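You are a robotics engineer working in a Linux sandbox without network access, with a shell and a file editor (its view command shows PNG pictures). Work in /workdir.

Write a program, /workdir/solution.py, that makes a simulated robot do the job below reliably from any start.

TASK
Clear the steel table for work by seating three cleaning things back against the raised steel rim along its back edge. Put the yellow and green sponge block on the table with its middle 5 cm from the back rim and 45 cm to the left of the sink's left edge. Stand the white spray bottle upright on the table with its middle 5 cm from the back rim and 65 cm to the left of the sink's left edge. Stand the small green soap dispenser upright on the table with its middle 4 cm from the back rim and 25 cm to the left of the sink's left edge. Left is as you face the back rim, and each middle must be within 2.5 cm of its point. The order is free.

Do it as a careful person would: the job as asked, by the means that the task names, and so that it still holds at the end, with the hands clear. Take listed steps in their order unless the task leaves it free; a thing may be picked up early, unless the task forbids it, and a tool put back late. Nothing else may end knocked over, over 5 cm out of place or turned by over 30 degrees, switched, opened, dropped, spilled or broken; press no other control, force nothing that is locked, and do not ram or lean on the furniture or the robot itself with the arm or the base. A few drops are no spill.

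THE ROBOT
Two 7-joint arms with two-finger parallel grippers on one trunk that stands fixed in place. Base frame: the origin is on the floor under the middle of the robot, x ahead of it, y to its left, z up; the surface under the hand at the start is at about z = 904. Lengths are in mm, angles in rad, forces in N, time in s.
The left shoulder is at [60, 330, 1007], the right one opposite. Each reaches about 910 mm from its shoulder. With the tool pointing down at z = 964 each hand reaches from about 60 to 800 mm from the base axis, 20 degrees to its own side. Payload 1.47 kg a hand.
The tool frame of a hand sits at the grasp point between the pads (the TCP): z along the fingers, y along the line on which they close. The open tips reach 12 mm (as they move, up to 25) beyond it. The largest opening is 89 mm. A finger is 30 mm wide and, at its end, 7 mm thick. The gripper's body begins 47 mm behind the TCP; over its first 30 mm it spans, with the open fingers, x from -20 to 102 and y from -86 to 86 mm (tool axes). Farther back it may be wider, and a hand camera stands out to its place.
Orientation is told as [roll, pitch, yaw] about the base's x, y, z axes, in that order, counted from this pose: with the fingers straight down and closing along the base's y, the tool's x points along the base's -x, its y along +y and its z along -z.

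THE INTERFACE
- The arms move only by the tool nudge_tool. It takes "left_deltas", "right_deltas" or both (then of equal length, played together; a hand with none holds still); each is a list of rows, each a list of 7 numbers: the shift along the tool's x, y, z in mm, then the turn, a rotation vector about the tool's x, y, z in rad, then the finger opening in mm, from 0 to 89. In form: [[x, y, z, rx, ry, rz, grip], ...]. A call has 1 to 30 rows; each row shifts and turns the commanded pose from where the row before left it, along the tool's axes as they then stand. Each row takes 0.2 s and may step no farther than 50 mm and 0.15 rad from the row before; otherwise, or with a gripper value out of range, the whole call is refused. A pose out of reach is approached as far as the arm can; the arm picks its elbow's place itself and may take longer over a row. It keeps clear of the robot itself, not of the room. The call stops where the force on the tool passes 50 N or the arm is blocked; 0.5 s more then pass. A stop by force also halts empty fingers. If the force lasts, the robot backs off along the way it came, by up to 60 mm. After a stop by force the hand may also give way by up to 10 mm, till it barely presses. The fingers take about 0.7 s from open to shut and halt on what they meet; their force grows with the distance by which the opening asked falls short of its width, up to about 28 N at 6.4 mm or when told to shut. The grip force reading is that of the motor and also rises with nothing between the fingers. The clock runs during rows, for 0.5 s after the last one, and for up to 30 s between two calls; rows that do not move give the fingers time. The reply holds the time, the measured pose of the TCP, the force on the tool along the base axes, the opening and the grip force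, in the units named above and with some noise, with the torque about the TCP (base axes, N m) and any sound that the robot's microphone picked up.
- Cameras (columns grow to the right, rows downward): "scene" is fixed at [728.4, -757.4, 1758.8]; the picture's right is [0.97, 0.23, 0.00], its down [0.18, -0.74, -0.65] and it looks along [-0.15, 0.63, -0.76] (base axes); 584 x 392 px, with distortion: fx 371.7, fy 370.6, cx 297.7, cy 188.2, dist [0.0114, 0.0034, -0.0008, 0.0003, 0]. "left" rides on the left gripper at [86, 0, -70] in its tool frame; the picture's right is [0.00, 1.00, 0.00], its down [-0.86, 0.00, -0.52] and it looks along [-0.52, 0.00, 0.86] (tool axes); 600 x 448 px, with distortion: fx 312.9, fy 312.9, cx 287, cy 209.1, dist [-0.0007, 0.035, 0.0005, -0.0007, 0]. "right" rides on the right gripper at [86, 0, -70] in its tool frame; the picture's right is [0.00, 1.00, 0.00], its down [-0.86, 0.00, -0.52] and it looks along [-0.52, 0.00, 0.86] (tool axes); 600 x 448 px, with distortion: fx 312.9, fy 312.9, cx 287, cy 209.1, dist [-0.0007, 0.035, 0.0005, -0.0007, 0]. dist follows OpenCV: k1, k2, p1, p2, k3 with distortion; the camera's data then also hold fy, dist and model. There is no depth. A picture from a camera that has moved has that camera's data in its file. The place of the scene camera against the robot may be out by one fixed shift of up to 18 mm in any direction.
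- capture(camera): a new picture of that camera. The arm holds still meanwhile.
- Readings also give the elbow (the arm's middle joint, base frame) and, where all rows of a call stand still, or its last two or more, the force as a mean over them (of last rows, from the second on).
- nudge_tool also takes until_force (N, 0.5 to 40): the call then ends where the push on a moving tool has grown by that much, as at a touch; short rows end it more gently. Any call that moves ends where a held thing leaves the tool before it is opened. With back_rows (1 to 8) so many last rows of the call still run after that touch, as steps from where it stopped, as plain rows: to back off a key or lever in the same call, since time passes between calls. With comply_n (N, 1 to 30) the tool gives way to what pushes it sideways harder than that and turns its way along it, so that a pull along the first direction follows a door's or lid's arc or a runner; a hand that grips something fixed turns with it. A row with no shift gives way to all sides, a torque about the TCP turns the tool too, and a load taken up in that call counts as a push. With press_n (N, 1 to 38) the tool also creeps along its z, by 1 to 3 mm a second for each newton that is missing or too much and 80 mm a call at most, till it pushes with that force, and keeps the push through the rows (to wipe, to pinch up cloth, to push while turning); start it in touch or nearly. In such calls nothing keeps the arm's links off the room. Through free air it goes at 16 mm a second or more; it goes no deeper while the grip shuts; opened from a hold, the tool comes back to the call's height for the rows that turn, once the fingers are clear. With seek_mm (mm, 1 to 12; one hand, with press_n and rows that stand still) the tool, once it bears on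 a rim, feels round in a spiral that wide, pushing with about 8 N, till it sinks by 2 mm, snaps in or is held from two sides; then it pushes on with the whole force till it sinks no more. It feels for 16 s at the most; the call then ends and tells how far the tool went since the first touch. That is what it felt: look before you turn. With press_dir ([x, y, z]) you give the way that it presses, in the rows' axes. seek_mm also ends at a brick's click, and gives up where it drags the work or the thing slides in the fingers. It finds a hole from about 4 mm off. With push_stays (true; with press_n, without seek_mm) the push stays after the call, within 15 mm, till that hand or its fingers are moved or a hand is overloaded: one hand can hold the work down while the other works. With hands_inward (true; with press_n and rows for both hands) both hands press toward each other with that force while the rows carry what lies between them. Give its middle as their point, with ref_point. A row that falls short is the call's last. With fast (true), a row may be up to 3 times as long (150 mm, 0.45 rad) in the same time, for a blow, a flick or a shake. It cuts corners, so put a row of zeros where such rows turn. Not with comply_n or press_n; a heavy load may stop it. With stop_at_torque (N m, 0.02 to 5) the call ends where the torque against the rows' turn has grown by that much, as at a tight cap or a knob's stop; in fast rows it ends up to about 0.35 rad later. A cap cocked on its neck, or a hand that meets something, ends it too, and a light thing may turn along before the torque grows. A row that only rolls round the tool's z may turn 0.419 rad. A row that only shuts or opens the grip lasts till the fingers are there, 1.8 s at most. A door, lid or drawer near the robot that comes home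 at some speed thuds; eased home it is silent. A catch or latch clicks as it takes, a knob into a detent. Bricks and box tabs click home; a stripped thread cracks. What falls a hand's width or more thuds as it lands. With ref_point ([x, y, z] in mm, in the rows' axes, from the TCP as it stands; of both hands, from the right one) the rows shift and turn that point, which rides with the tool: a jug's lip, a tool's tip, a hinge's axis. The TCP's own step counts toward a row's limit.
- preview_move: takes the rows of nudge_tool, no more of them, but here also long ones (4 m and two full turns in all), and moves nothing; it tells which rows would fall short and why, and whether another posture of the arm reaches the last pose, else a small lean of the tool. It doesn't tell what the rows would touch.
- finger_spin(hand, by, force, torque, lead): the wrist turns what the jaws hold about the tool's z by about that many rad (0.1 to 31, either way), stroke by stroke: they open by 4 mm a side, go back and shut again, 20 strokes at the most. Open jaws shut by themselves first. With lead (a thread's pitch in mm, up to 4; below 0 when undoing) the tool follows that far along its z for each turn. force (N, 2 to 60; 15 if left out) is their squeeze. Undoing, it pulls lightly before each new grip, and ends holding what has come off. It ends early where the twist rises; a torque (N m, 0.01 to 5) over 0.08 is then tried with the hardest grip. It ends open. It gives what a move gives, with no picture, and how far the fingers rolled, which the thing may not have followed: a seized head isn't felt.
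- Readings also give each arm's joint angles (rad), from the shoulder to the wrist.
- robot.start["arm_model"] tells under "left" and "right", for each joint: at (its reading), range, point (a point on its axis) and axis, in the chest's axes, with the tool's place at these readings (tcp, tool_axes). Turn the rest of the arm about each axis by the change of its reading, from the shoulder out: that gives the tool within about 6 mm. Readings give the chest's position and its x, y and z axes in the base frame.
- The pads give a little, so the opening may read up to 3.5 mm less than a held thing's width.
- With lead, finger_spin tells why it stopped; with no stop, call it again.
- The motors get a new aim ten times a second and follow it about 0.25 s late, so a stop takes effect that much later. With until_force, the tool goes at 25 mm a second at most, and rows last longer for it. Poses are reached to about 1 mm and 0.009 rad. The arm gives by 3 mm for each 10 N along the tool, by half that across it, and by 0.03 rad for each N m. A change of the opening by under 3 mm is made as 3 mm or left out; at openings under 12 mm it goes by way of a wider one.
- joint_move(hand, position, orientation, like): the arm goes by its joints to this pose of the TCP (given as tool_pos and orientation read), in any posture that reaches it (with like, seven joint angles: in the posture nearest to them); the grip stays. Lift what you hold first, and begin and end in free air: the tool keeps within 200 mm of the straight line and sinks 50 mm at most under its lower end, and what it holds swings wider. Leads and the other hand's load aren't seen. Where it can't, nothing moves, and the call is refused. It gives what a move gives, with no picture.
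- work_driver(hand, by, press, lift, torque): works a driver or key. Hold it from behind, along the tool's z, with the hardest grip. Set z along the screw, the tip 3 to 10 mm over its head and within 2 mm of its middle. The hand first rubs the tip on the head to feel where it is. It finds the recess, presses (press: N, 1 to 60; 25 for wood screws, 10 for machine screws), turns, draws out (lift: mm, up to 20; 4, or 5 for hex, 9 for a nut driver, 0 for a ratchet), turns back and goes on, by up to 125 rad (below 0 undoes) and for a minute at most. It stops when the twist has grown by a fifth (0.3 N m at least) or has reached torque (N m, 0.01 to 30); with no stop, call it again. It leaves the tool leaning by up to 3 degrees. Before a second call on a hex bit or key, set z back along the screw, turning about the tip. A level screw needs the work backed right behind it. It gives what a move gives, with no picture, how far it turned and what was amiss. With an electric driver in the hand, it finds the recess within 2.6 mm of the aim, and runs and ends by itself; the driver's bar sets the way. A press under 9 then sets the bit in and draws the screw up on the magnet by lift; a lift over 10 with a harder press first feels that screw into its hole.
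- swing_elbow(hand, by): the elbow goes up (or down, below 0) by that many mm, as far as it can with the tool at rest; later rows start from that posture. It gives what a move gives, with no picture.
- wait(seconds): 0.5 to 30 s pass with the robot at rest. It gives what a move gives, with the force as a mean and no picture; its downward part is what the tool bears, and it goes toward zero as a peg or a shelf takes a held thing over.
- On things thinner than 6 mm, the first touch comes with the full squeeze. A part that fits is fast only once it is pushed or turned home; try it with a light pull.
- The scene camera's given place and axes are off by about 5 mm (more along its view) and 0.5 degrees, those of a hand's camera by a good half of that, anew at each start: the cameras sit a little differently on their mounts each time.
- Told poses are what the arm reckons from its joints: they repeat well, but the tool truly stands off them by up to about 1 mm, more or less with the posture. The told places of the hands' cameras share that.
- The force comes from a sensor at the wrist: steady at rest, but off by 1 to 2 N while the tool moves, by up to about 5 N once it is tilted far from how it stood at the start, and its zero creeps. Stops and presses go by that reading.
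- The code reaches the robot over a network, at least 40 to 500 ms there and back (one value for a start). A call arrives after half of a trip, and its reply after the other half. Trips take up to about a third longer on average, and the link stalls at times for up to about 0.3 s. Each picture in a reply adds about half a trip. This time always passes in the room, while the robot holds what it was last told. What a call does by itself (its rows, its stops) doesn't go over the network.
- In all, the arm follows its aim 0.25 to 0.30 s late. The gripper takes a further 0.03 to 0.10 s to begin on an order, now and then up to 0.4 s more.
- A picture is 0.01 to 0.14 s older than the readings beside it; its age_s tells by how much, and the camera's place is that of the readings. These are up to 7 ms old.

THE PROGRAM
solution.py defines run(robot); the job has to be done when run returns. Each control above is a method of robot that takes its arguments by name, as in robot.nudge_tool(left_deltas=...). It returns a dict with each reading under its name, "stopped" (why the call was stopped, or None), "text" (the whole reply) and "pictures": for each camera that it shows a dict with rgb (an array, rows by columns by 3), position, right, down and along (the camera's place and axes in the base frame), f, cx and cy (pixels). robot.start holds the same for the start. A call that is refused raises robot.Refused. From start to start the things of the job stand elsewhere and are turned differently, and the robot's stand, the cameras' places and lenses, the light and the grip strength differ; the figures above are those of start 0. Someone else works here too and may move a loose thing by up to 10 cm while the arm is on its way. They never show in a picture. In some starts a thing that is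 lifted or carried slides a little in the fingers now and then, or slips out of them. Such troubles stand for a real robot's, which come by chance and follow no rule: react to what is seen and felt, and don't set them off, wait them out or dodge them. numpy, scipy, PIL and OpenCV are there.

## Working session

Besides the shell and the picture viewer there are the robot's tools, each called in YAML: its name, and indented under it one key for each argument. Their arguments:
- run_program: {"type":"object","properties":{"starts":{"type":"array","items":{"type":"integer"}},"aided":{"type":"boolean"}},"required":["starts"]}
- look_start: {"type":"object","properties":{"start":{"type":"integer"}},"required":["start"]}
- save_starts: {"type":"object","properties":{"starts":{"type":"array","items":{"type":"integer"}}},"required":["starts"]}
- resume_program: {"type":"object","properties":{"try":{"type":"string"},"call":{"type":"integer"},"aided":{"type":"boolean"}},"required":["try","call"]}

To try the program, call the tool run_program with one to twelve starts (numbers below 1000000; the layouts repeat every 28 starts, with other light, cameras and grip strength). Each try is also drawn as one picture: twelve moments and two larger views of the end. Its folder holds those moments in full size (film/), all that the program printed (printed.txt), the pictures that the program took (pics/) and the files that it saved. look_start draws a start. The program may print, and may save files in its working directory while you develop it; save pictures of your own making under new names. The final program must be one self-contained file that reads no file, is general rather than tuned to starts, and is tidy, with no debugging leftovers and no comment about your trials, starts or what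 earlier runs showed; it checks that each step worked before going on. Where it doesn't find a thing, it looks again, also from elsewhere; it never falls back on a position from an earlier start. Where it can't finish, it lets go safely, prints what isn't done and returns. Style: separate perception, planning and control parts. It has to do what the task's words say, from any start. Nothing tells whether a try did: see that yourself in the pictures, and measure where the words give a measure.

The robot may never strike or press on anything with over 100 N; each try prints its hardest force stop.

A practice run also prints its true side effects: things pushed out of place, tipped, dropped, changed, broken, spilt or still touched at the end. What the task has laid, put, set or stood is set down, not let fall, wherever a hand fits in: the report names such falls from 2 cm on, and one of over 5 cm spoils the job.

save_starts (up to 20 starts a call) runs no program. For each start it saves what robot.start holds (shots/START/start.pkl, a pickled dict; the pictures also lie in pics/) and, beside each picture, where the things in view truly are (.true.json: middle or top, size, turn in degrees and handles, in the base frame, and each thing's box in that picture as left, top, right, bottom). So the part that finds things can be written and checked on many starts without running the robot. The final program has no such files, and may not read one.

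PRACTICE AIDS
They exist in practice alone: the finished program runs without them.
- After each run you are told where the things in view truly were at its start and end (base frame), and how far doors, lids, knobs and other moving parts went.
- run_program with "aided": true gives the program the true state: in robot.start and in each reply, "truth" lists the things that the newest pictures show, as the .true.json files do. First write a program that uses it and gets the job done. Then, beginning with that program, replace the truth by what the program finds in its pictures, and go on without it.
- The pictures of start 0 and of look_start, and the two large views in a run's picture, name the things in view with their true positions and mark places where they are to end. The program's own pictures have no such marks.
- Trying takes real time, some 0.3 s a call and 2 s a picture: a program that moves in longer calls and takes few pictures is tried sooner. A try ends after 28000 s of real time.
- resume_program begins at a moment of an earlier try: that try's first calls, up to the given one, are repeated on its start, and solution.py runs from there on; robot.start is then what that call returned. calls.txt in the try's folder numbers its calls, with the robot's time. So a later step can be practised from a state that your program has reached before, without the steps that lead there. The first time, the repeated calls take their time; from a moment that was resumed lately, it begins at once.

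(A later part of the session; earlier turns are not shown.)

View /workdir/v/a.png

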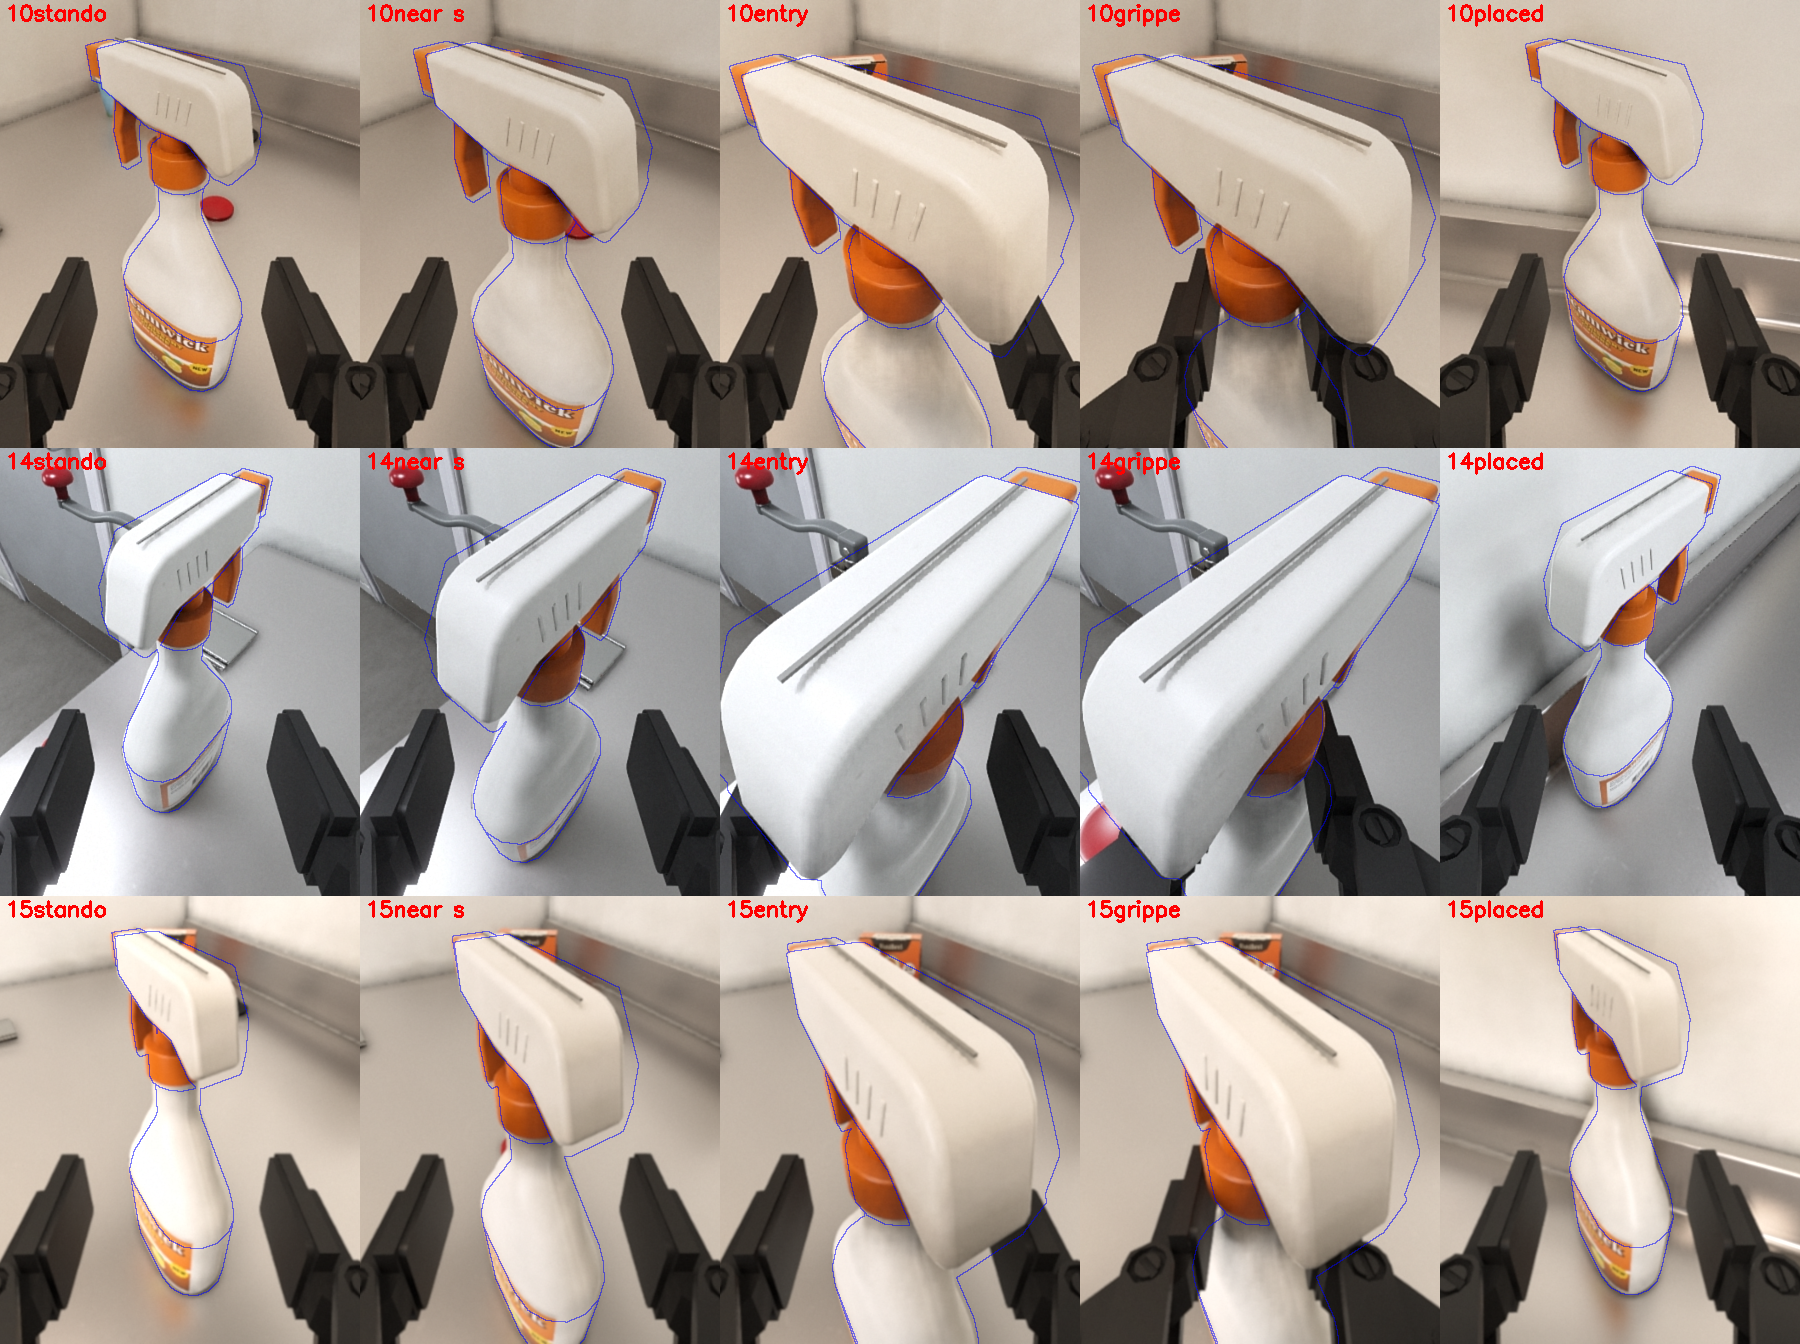

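```bash
cd /workdir && wc -l src/* && cat src/00_head.py src/10_shapes.py
```

```text
   20 src/00_head.py
  208 src/10_shapes.py
  317 src/20_perception.py
  470 src/30_plan.py
   86 src/40_control.py
 1101 total
"""Seat a sponge, a spray bottle and a soap dispenser along the back rim of a steel table.

Parts: shapes (what things, room and robot look like), perception (pictures to poses),
planning (poses to checked tool paths), control (paths to robot calls) and the job itself.
Lengths are in mm and angles in rad, in the base frame unless said otherwise.
"""
from collections import namedtuple
from copy import copy
from functools import cache
from itertools import islice, product

import cv2
import numpy as np
from scipy.spatial.transform import Rotation

TABLE_Z = 904.0
DEG = np.pi / 180
UP = np.array([0.0, 0.0, 1.0])
HANDS = ("left", "right")


# ======================================================================================
# Shapes
# ======================================================================================

class Frame:
    """A rigid pose: origin p and axes R (as columns)."""

    def __init__(self, p=(0, 0, 0), R=np.eye(3)):
        self.p, self.R = np.array(p, float), np.array(R, float)

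    def __mul__(self, other):
        return Frame(self.p + self.R @ other.p, self.R @ other.R)

    def inverse(self):
        return Frame(-self.R.T @ self.p, self.R.T)

    def outward(self, points):
        return np.asarray(points, float) @ self.R.T + self.p

    def inward(self, points):
        return (np.asarray(points, float) - self.p) @ self.R

    def shifted(self, by):
        return Frame(self.p + by, self.R)

    def angle_to(self, other):
        return np.arccos(np.clip((np.sum(self.R * other.R) - 1) / 2, -1, 1))

    @property
    def yaw(self):
        return np.arctan2(self.R[1, 0], self.R[0, 0])


def turn(axis, angle):
    """The rotation about coordinate axis 0, 1 or 2."""
    R = np.eye(3)
    i, j = (axis + 1) % 3, (axis + 2) % 3
    R[i, i] = R[j, j] = np.cos(angle)
    R[j, i], R[i, j] = np.sin(angle), -np.sin(angle)
    return R


def wrap(angle):
    return (angle + np.pi) % (2 * np.pi) - np.pi


def on_table(x, y, yaw=0.0):
    return Frame((x, y, TABLE_Z), turn(2, yaw))


class Solid:
    """A union of upright prisms: rows of (x, y, half x, half y, corner radius, bottom, top)."""

    def __init__(self, prisms):
        x, y, a, b, self.radius, bottom, top = np.array(prisms, float).T
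        self.middle = np.column_stack([x, y, (bottom + top) / 2])
        self.half = np.column_stack([a - self.radius, b - self.radius, (top - bottom) / 2])
        self.low = np.array([min(x - a), min(y - b), min(bottom)])
        self.high = np.array([max(x + a), max(y + b), max(top)])

    def distance(self, points):
        """Signed distance of points, given in the solid's own frame."""
        d = np.abs(points[:, None] - self.middle) - self.half
        side = (np.hypot(np.maximum(d[..., 0], 0), np.maximum(d[..., 1], 0))
                + np.minimum(np.maximum(d[..., 0], d[..., 1]), 0) - self.radius)
        outside = np.hypot(np.maximum(side, 0), np.maximum(d[..., 2], 0))
        return (outside + np.minimum(np.maximum(side, d[..., 2]), 0)).min(axis=1)

    def touches(self, points, radii):
        near = np.all((points > self.low - radii[:, None]) & (points < self.high + radii[:, None]), axis=1)
        return near.any() and bool((self.distance(points[near]) < radii[near]).any())


def block(x0, x1, y0, y1, bottom, top):
    return (x0 + x1) / 2, (y0 + y1) / 2, (x1 - x0) / 2, (y1 - y0) / 2, 0, bottom, top


def post(x, y, radius, bottom, top):
    return x, y, radius, radius, radius, bottom, top


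def ring(z, x, a, b, radius, per_corner=5):
    """Points round a level rounded rectangle."""
    angles = np.concatenate([np.linspace(k, k + 1, per_corner) for k in range(4)]) * np.pi / 2
    signs = np.repeat([(1, 1), (-1, 1), (-1, -1), (1, -1)], per_corner, axis=0)
    xy = signs * (a - radius, b - radius) + radius * np.column_stack([np.cos(angles), np.sin(angles)])
    return np.column_stack([xy[:, 0] + x, xy[:, 1], np.full(len(xy), float(z))])


PLAIN, GREEN, YELLOW, ORANGE, PARTLY_GREEN, PARTLY_ORANGE = range(1, 7)


class Shape:
    """A thing in its own frame: origin under its middle, x along its width, z up.

    It is built of parts (colour, sections); a section is (z, x, half x, half y, corner radius).
    """

    def __init__(self, body, head=()):
        self.slabs, prisms, head_prisms = [], [], []
        for index, (colour, sections) in enumerate([*body, *head]):
            for lower, upper in zip(sections, sections[1:]):
                self.slabs.append((colour, ring(*lower), ring(*upper)))
                lower, upper = np.array(lower, float), np.array(upper, float)
                count = 1 + int(np.abs(upper - lower)[1:4].max() / 4)
                for k in range(count):
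                    z, x, a, b, radius = lower + (upper - lower) * (k + 0.5) / count
                    half = (upper[0] - lower[0]) / count / 2
                    (prisms if index < len(body) else head_prisms).append((x, 0, a, b, radius, z - half, z + half))
        self.colours = [colour for colour, _, _ in self.slabs]
        self.corners = np.array([np.vstack(rings) for _, *rings in self.slabs])
        self.solid, self.head = Solid(prisms + head_prisms), Solid(head_prisms) if head else None
        self.hull = np.unique(self.corners.reshape(-1, 3).round(1), axis=0)
        self.middle = np.array([(self.solid.low[0] + self.solid.high[0]) / 2, 0, self.solid.high[2] / 2])

    def lowest(self, pose):
        return pose.outward(self.hull)[:, 2].min()


SPRAY, SOAP, SPONGE = "spray bottle", "soap dispenser", "sponge"
SHAPES = {
    SPRAY: Shape([
        (PLAIN, [(0, 0, 50, 26, 26), (7, 0, 52, 27.5, 27.5)]),
        (PARTLY_ORANGE, [(7, 0, 52, 27.5, 27.5), (45, 0, 52, 27.5, 27.5), (97, 0, 52, 27.5, 27.5)]),
        (PLAIN, [(97, 0, 52, 27.5, 27.5), (110, 0, 50, 26.5, 26.5), (147, 0, 32, 18, 18), (170, 0, 17, 14.5, 14.5),
                 (178, 0, 13.5, 13.5, 13.5), (207.5, 0, 13.5, 13.5, 13.5)]),
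        (ORANGE, [(207.5, 0, 16, 16, 16), (227, 0, 16, 16, 16)]),
        (ORANGE, [(227, 0, 11.5, 11.5, 11.5), (239, 0, 11.5, 11.5, 11.5)]),
    ], [
        (PLAIN, [(228, -33, 5, 12, 3), (239, -23, 14, 12, 3)]),
        (PLAIN, [(239, -12.5, 24.5, 12, 3), (250, 6, 40, 12, 3), (263, 9, 37, 12, 3), (268, 16, 30, 10, 3)]),
        (ORANGE, [(252, 52.5, 6.5, 7.5, 2), (266, 52.5, 6.5, 7.5, 2)]),
        (ORANGE, [(200, 42, 2, 6, 1), (223, 43.5, 3.5, 6.5, 1), (246, 37.5, 4, 6.5, 1)]),
    ]),
    SOAP: Shape([
        (GREEN, [(0, 0, 37, 23, 22), (4, 0, 39, 24.5, 23), (33, 0, 39, 24.5, 23)]),
        (PARTLY_GREEN, [(33, 0, 39, 24.5, 23), (71, 0, 39, 24.5, 23)]),
        (GREEN, [(71, 0, 39, 24.5, 23), (79, 0, 38, 24, 23), (87, 0, 32, 21.5, 21.5), (107, 0, 12.5, 12.5, 12.5),
                 (119, 0, 12.5, 12.5, 12.5)]),
        (PLAIN, [(119, 0, 15.5, 15.5, 15.5), (135, 0, 15.5, 15.5, 15.5)]),
        (PLAIN, [(135, 0, 4, 4, 4), (156, 0, 4, 4, 4)]),
    ], [
        (PLAIN, [(156, 2.5, 13.5, 11.5, 6), (167, 2.5, 13.5, 11.5, 6)]),
        (PLAIN, [(155, 27, 11, 6.5, 2), (167, 27, 11, 6.5, 2)]),
        (PLAIN, [(150, 35, 3, 3, 3), (155, 35, 3, 3, 3)]),
    ]),
    SPONGE: Shape([
        (YELLOW, [(0, 0, 45, 30, 7), (24, 0, 45, 30, 7)]),
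        (GREEN, [(24, 0, 45, 30, 7), (32, 0, 45, 30, 7)]),
    ]),
}
# Where each thing shows its colour: (colour, [(distance ahead of its axis, height)]).
MARKS = {SPRAY: (ORANGE, [(52, 260), (42, 222), (0, 218), (0, 55)]), SOAP: (GREEN, [(0, 85), (0, 45)]),
         SPONGE: (GREEN, [(0, 32)])}

# The bench frame lies on the table where the line of the sink's left edge meets the back rim;
# its x points into the rim and its y to the left.
GOALS = {SPRAY: (-50.0, 650.0), SOAP: (-40.0, 250.0), SPONGE: (-50.0, 450.0)}
TABLE_DEPTH, TABLE_LENGTH, RIM_HEIGHT = 680.0, 1290.0, 100.0
SINK_MIDDLE, SINK_HALF, SINK_CORNER = (-385.0, -192.5), 200.0, 70.0        # its outline as it looks from above
TABLE_TOP = Solid([block(-TABLE_DEPTH, 40, -1000, TABLE_LENGTH, -300, 0)])
BACK_RIM = Solid([block(0, 300, -1000, TABLE_LENGTH, 0, RIM_HEIGHT), block(20, 300, -1000, TABLE_LENGTH, 0, 1500)])
FITTINGS = Solid([
    block(-1500, 40, TABLE_LENGTH, TABLE_LENGTH + 300, -300, 1500),     # side wall
    block(-320, -60, -290, -155, 0, 380),                               # tap and overflow tube
    post(-385, -440, 60, 0, 280),                                       # dish soap
    block(-775, -555, 990, 1080, -60, 18),                              # can opener: plate
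    block(-768, -675, 1008, 1058, -150, 115),                           # can opener: head
    block(-925, -725, 1013, 1053, 85, 152),                             # can opener: crank
    block(-250, 0, 1105, TABLE_LENGTH, 0, 110),                         # cup and box in the corner
])
STAND = Solid([post(-105, 0, 30, 700, 1550), post(-105, 0, 90, 1550, 1800)])


def finger_reach(opening):
    """How far the finger tips stand out beyond the TCP."""
    return np.sqrt(54.7 ** 2 - (35 - (89 - opening) / 2) ** 2) - 30


@cache
def finger_spheres(opening):
    """Spheres (x, y, z, radius) in the tool frame that fill the two fingers."""
    tip, half = finger_reach(opening), opening / 2
    one = [(x, half + 3.5, tip - 3.5, 3.5) for x in (-11.5, 0, 11.5)]
    one += [(x, half + 7, tip - back, 7) for x in (-8, 8) for back in (16, 26, 36)]
    one += [(0, half + 13, tip - 52, 13), (0, 0.72 * half + 41, tip - 78, 14)]
    return np.array(one + [(x, -y, z, r) for x, y, z, r in one])


# Edges (from, to, outward) of an open finger that its hand's camera sees against the room.
FINGER_EDGES = [((15, 52, 9), (15, 52, -4), (0, 1, 0)), ((15, 46, 10.8), (15, 50, 10.8), (0, 0, 1)),
                ((11, 44.6, 11), (-10, 44.6, 11), (0, -1, 0)), ((-15, 44.7, 6), (-15, 44.7, -20), (0, -1, 0))]

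PALM_SPHERES = np.array(
    [(x, y, -66, 20) for x in (-17, 17) for y in (-32, 0, 32)]
    + [(0, y, z, 40) for y in (-16, 16) for z in (-95, -128)]
    + [(-38, 0, -100, 30), (90, 0, -83, 22), (62, 0, -104, 18), (0, 0, -170, 48)], float)

# Spheres (link, x, y, z, radius) of the arm when it points straight up, counted from its shoulder.
ARM_SPHERES = np.array(
    [(0, 0, 0, z, 70) for z in (-220, -150, -80)]
    + [(2, 0, y, 0, 62) for y in (-55, 0, 55)] + [(2, 0, y, 90, 55) for y in (-40, 40)] + [(2, 0, 0, 160, 55)]
    + [(3, 15, 0, 225, 55)] + [(3, 52, y, 293, 55) for y in (-60, 0, 60)]
    + [(4, 10, y, 355, 50) for y in (-45, 45)] + [(4, -25, 0, z, 50) for z in (410, 465)]
    + [(5, -25, y, 520, 42) for y in (-25, 25)] + [(5, -25, y, z, 42) for y in (-48, 48) for z in (578, 635)]
    + [(6, -25, 0, 635, 48), (6, -63, 0, 640, 48), (6, -101, 0, 632, 44), (6, -101, 0, 675, 44)], float)
```

```bash
cd /workdir && cat src/20_perception.py
```

```text
# ======================================================================================
# Perception
# ======================================================================================

OUTLINE_WEIGHT = 3.0                                # of a pixel of outline against one of colour
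LEAST_FIT = {SPRAY: 0.6, SOAP: 0.68, SPONGE: 0.78}


def ramp(value, start, end):
    """0 at `start`, 1 at `end` and level beyond them."""
    return np.clip((value - start) / (end - start), 0, 1)


def camera_frame(picture):
    return Frame(picture["position"], np.column_stack([picture[k] for k in ("right", "down", "along")]))


class View:
    """An undistorted picture, its camera and what each pixel says about colours and edges."""

    def __init__(self, picture, shift=(0, 0, 0), shrink=1):
        self.camera = camera_frame(picture) * Frame(shift)
        focal, centre = np.array([picture["f"], picture["fy"]]), np.array([picture["cx"], picture["cy"]])
        lens = np.array([[focal[0], 0, centre[0]], [0, focal[1], centre[1]], [0, 0, 1]])
        rgb = cv2.undistort(np.asarray(picture["rgb"], np.float32), lens, np.array(picture["dist"], float))
        rgb = cv2.resize(rgb, None, fx=1 / shrink, fy=1 / shrink, interpolation=cv2.INTER_AREA)
        rgb = cv2.GaussianBlur(rgb, (0, 0), 0.7 / shrink)
        self.focal, self.centre = focal / shrink, (centre + 0.5) / shrink - 0.5
        self.size = np.array(rgb.shape[1::-1])
        grey = rgb.mean(axis=2)
        lit = rgb[(grey >= min(80, np.median(grey))) & (rgb.max(axis=2) <= max(245, np.median(rgb.max(axis=2))))] + 1
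        logs = np.log(rgb / np.median(lit / lit.mean(axis=1, keepdims=True), axis=0) + 12)
        a, b = logs[..., 1] - logs[..., 0], logs[..., 1] - logs[..., 2]
        hue, strength = np.degrees(np.arctan2(b, a)) % 360, np.hypot(a, b)

        def tint(low, high, least):
            return ramp(hue, low - 5, low + 5) * ramp(hue, high + 5, high - 5) * ramp(strength, 0.7 * least, 1.3 * least)

        green, yellow, orange = tint(18, 72, 0.22), tint(72, 108, 0.3), tint(110, 158, 0.33)
        self.masks, self.red = {GREEN: green, YELLOW: yellow, ORANGE: orange}, tint(166, 205, 0.5)
        self.dark = ramp(grey / np.median(lit), 0.5, 0.36) * ramp(strength, 0.3, 0.17)
        self.shade = np.log(grey + 20)
        # The fingers are dark and may hide anything, so a dark pixel speaks against no colour.
        seen = 1 - self.dark
        self.evidence = np.zeros((7, *grey.shape), np.float32)
        for colour, mask in self.masks.items():
            self.evidence[colour] = mask - (1 - mask) * seen
        self.evidence[PLAIN] = -(green + yellow + orange + self.red)
        self.evidence[PARTLY_GREEN], self.evidence[PARTLY_ORANGE] = 0.7 * green, 0.5 * (orange + yellow)
        self.open = cv2.erode(seen, np.ones((5, 5)))
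        slope = np.array(np.gradient(cv2.GaussianBlur(self.shade, (0, 0), 0.7)))
        self.normals = slope / np.hypot(np.hypot(*slope), 0.015) * self.open

    def project(self, points):
        """Pixels of points; those behind the camera land far outside the picture."""
        local = self.camera.inward(points)
        return local[..., :2] / np.maximum(local[..., 2:], 10) * self.focal + self.centre

    def at_height(self, pixel, height):
        """The point that a pixel shows at a height over the table, or None if it looks past that level."""
        ray = self.camera.R @ np.append((np.asarray(pixel) - self.centre) / self.focal, 1)
        length = (TABLE_Z + height - self.camera.p[2]) / ray[2]
        return self.camera.p + length * ray if 0 < length < 2000 else None

    def sample(self, image, points):
        """An image's values at a grid of points; NaN outside the picture."""
        pixels = np.clip(self.project(points), -10, 2000).astype(np.float32)
        return cv2.remap(image.astype(np.float32), pixels, None, cv2.INTER_LINEAR, borderValue=np.nan)

    def draw(self, shape, pose):
        """The colours of a thing as this camera would see it, and the part of the picture that they fill."""
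        corners = pose.outward(shape.corners)
        pixels = np.clip(self.project(corners), -2000, 2000)
        low = np.maximum(pixels.min(axis=(0, 1)) - 3, 0).astype(int)
        high = np.minimum(pixels.max(axis=(0, 1)) + 4, self.size).astype(int)
        if np.any(high - low < 4):
            return np.zeros((4, 4), np.uint8), np.s_[:4, :4]
        drawn = np.zeros((high - low)[::-1], np.uint8)
        spokes = pixels - pixels.mean(axis=1, keepdims=True)
        pixels -= 0.5 * spokes / (np.linalg.norm(spokes, axis=2, keepdims=True) + 0.1)     # filling adds half a pixel
        outlines = ((pixels - low) * 16).round().astype(np.int32)
        for index in np.argsort(-np.linalg.norm(corners.mean(axis=1) - self.camera.p, axis=1)):
            cv2.fillConvexPoly(drawn, cv2.convexHull(outlines[index]), shape.colours[index], shift=4)
        return drawn, np.s_[low[1]:high[1], low[0]:high[0]]

    def compare(self, shape, pose):
        """Holds a thing against the picture: (score, pixels of its colours and outline found, and in sight)."""
        drawn, window = self.draw(shape, pose)
        votes = np.take_along_axis(self.evidence[(slice(None), *window)], drawn[None], axis=0)[0]
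        coloured = votes[(drawn >= GREEN) & (drawn <= ORANGE)]
        body = np.minimum(drawn, 1)
        down, right = (cv2.Sobel(body, cv2.CV_32F, k, 1 - k, scale=OUTLINE_WEIGHT / 8) for k in (0, 1))
        outline = np.sum(np.sqrt(down * down + right * right) * self.open[window])
        edges = np.abs(down * self.normals[0][window] + right * self.normals[1][window]).sum()
        return np.array([votes.sum() + edges - 0.3 * outline, coloured[coloured > 0].sum() + edges,
                         np.abs(coloured).sum() + outline])

    def without(self, shape, pose):
        """A copy in which the pixels of a known thing speak neither for nor against another one."""
        drawn, window = self.draw(shape, pose)
        keep, other = np.ones(self.open.shape, np.float32), copy(self)
        keep[window] = cv2.dilate(drawn, np.ones((5, 5))) == 0
        other.evidence, other.normals, other.open = self.evidence * keep, self.normals * keep, self.open * keep
        other.masks = {colour: mask * keep for colour, mask in self.masks.items()}
        return other


def blobs(mask, least):
    """(centre, pixels) of each patch of a soft mask that has at least so many pixels."""
    count, labels, stats, centres = cv2.connectedComponentsWithStats((mask > 0.5).astype(np.uint8))
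    return [(centres[k], np.argwhere(labels == k)[:, ::-1]) for k in range(1, count) if stats[k, 4] >= least]


def climb(score, steps, halvings):
    """The offsets near zero at which `score` is highest, found with steps that halve."""
    best, steps = np.zeros(len(steps)), np.diag(np.array(steps, float))
    top = score(best)
    for _ in range(halvings):
        for _ in range(8):
            before = top
            for step in steps:
                for trial in (best + step, best - step):
                    value = score(trial)
                    if value > top:
                        best, top = trial, value
                        break
            if top == before:
                break
        steps /= 2
    return best


def find_camera_shift(views, mount):
    """How far a hand camera sits off its told `mount`, along its own axes, from the outline of the open fingers."""
    inner, outer = (mount.inward([(point + side * np.array(outward)) * (1, hand, 1) for start, end, outward in FINGER_EDGES
                                  for point in np.linspace(start, end, 8) for hand in (1, -1)]) for side in (-0.7, 0.7))

    def scores(shifts):
        steps = [view.sample(view.shade, view.camera.outward(outer - shifts[:, None]))
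                 - view.sample(view.shade, view.camera.outward(inner - shifts[:, None])) for view in views]
        return np.nan_to_num(steps).mean(axis=(0, 2)) - 2e-4 * np.sum(shifts ** 2, axis=1)

    shifts = np.array(list(product(np.arange(-8.0, 8.1), repeat=3)))
    start = shifts[scores(shifts).argmax()]
    shift = start + climb(lambda d: scores((start + d)[None])[0], (0.5, 0.5, 0.5), 3)
    return shift if scores(shift[None])[0] > 0.3 else np.zeros(3)


def find_sink(views):
    """The bench frame at which the sink's outline best parts bright steel from the darker basin."""
    cell = 2.5
    xs, ys = np.arange(0, 1200, cell), np.arange(-1250, 450, cell)
    grid = np.stack(np.broadcast_arrays(xs[:, None], ys, TABLE_Z), axis=-1)
    slopes, counts = np.zeros((2, *grid.shape[:2]), np.float32), np.zeros(grid.shape[:2])
    for view in views:
        slope = np.array(np.gradient(cv2.GaussianBlur(view.sample(view.shade, grid), (0, 0), 1.0)))
        length = np.hypot(*slope)
        slopes += np.nan_to_num(slope / (length + 0.05))
        counts += np.isfinite(length)
    slopes /= np.sqrt(np.maximum(counts, 1))
    straight, quarter = SINK_HALF - SINK_CORNER, np.linspace(0, np.pi / 2, 12)
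    normals = np.vstack([np.tile((1, 0), (30, 1)), np.column_stack([np.cos(quarter), np.sin(quarter)])])
    points = np.column_stack([np.full(42, straight), np.r_[np.linspace(-straight, straight, 30), [straight] * 12]])
    sides = [turn(2, k * np.pi / 2)[:2, :2].T for k in range(4)]
    points = np.vstack([(points + SINK_CORNER * normals) @ side for side in sides]) + SINK_MIDDLE
    normals = np.vstack([normals @ side for side in sides])

    def scores(origins, yaw):
        R = turn(2, yaw)[:2, :2].T
        cells = ((origins[:, None] + points @ R - (xs[0], ys[0]))[..., ::-1] / cell).astype(np.float32)
        return sum(cv2.remap(slope, cells, None, cv2.INTER_LINEAR) @ part for slope, part in zip(slopes, (normals @ R).T))

    origins = np.array(list(product(np.arange(650, 1100, 5.0), np.arange(-850, 200, 5.0))))
    rough = [(scores(origins, yaw), yaw) for yaw in np.arange(-12, 13, 2) * DEG]
    values, yaw = max(rough, key=lambda row: row[0].max())
    start = np.append(origins[values.argmax()], yaw)
    x, y, yaw = start + climb(lambda d: scores((start + d)[None, :2], (start + d)[2])[0], (3, 3, 0.5 * DEG), 3)
    return on_table(x, y, yaw) if values.max() > 25 else None


def find_bench(views):
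    """The bench frame from the sink's outline and the bright line at the foot of the rim, or None."""
    sink = find_sink(views)
    if sink is None:
        return None
    across, feet = np.arange(-45.0, 46.0), []
    for view, shift in product(views, (-150, 0, 150)):
        along = sink.inward(view.camera.p)[1] + shift + np.arange(-70.0, 71.0, 5.0)
        strip = view.sample(view.shade, sink.outward(np.stack(np.broadcast_arrays(across, along[:, None], 0), axis=-1)))
        if np.isfinite(strip).all() and -100 < along.mean() < TABLE_LENGTH - 250:
            profile = np.median(strip, axis=0)
            ridge = (2 * profile[6:-6] - profile[:-12] - profile[12:])[9:-9]
            if ridge.max() > 0.06:
                feet.append((across[15 + ridge.argmax()] + 1, along.mean()))
    if len(feet) < 2:
        return None
    x, y = np.transpose(feet)
    good = np.abs(x - np.median(x)) < 16
    feet = sink.outward(np.column_stack([x, y, np.zeros(len(x))])[good])
    yaw = -np.polyfit(feet[:, 1], feet[:, 0], 1)[0] if np.ptp(feet[:, 1]) > 400 else sink.yaw
    axes = on_table(0, 0, yaw if abs(yaw) > 1.2 * DEG else 0.0)     # less than that is the cameras' own error
    edge = sink.outward((SINK_MIDDLE[0], 0, 0))
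    return axes * Frame((axes.inward(feet)[:, 0].mean(), axes.inward(edge)[1], 0))


def on_work_top(bench, point):
    x, y, _ = bench.inward(point)
    return -TABLE_DEPTH < x < 0 and -150 < y < TABLE_LENGTH - 190


def find_litter(views, bench):
    """Small red or black things on the table, as rows (x, y, radius, height)."""
    found = []
    for view in views:
        for mask, height in ((view.red, 8), (view.dark, 30)):
            for centre, pixels in blobs(mask, 60):
                place = view.at_height(centre, height / 2)
                if place is None or not on_work_top(bench, place) or bench.inward(place)[1] < 40:
                    continue
                scale = view.camera.inward(place)[2] / view.focal[0]
                radius = scale * cv2.minEnclosingCircle(pixels.astype(np.float32))[1]
                filled = len(pixels) * scale ** 2 / (np.pi * radius ** 2)
                if 15 < radius < 60 and filled > (0.3 if mask is view.red else 0.6):
                    found.append((filled, *place[:2], radius + 3, height))
    litter = []
    for _, *item in sorted(found, reverse=True):
        if all(np.hypot(item[0] - x, item[1] - y) > radius for x, y, radius, _ in litter):
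            litter.append(tuple(item))
    return litter


# `fit` is the share of a thing's colours and outline that the views show where they should; `extent` is how
# many pixels of these are in sight.
Sighting = namedtuple("Sighting", "pose score fit extent")


def weigh(name, views, pose):
    """How well a pose explains the views; one in which the thing is hidden counts only a little against it."""
    rows = np.array([view.compare(SHAPES[name], pose) for view in views])
    score, found, extent = np.where(rows[:, 0] < 0, 0.3, 1.0) @ rows
    return Sighting(pose, score, found / max(extent, 1), extent)


def is_sure(name, sighting):
    return sighting.extent > 700 and sighting.fit > LEAST_FIT[name]


def fit_standing(name, views, pose, step=8.0):
    """The best sighting of a thing that stands on the table near a pose."""
    def at(change):
        return on_table(*(pose.p[:2] + turn(2, bearing)[:2, :2] @ change[:2]), pose.yaw + change[2])

    bearing = np.arctan2(*(pose.p - views[0].camera.p)[1::-1])
    return weigh(name, views, at(climb(lambda d: weigh(name, views, at(d)).score, (step, step, 1.5 * step * DEG), 4)))


def search(name, views, bench):
    """Sightings of a standing thing anywhere on the table, best first, grown from patches of its colours."""
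    colour, marks = MARKS[name]
    guesses = {}
    for view in views:
        for (centre, _), (ahead, height) in product(blobs(view.masks[colour], 8), marks):
            point = view.at_height(centre, height)
            for yaw in range(0, 360, 30) if point is not None else ():
                pose = on_table(*point[:2], yaw * DEG) * Frame((-ahead, 0, 0))
                if on_work_top(bench, pose.p):
                    guesses[(*(pose.p[:2] / 10).round(), yaw)] = pose
    ranked, tried = sorted((weigh(name, views, pose) for pose in guesses.values()), key=lambda s: -s.score), []
    for guess in ranked:
        if len(tried) < 6 and all(np.linalg.norm(guess.pose.p - pose.p) > 40 or guess.pose.angle_to(pose) > 1.2
                                  for pose in tried):
            tried.append(guess.pose)
    return sorted((fit_standing(name, views, pose) for pose in tried), key=lambda s: -s.score)


def apart_from(views, things, name):
    """The views without the other things."""
    for other, pose in things.items():
        if other != name:
            views = [view.without(SHAPES[other], pose) for view in views]
    return views


def find_things(views, bench):
    """The poses of the things that the views show for sure. The sponge goes first: its green would mislead."""
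    things = {}
    for name in (SPONGE, SOAP, SPRAY):
        sightings = [s for s in search(name, apart_from(views, things, name), bench) if is_sure(name, s)]
        if sightings:
            things[name] = sightings[0].pose
    return things


def track(name, views, things, bench):
    """Where the views show a thing now, at or near its known pose; None if they don't show it for sure."""
    views, known = apart_from(views, things, name), things[name]
    sighting = fit_standing(name, views, known, 5.0)
    if is_sure(name, sighting) and np.linalg.norm(sighting.pose.p - known.p) < 10:
        return sighting.pose
    near = [s for s in [sighting, *search(name, views, bench)]
            if is_sure(name, s) and np.linalg.norm(s.pose.p - known.p) < 200]
    return max(near, key=lambda s: s.score).pose if near else None


def fit_held(name, view, tool, load):
    """The sighting, in the tool's frame, of a held thing that may have slid or swung since it was at `load`."""
    def at(change):
        return Frame((change[0], 0, change[1]), turn(1, change[2])) * load * Frame(R=turn(2, change[3]))

    def score(change):
        return view.compare(SHAPES[name], tool * at(change))[0] - 1.5 * np.sum((change / (3, 3, DEG, 2 * DEG)) ** 2)

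    starts = [np.array([-drop, 0, swing * DEG, 0]) for drop, swing in ((0, 0), (12, 0), (12, -8), (12, 8))]
    best = at(max((start + climb(lambda d: score(start + d), (4, 4, 3 * DEG, 6 * DEG), 3) for start in starts), key=score))
    return weigh(name, [view], tool * best)._replace(pose=best)
```

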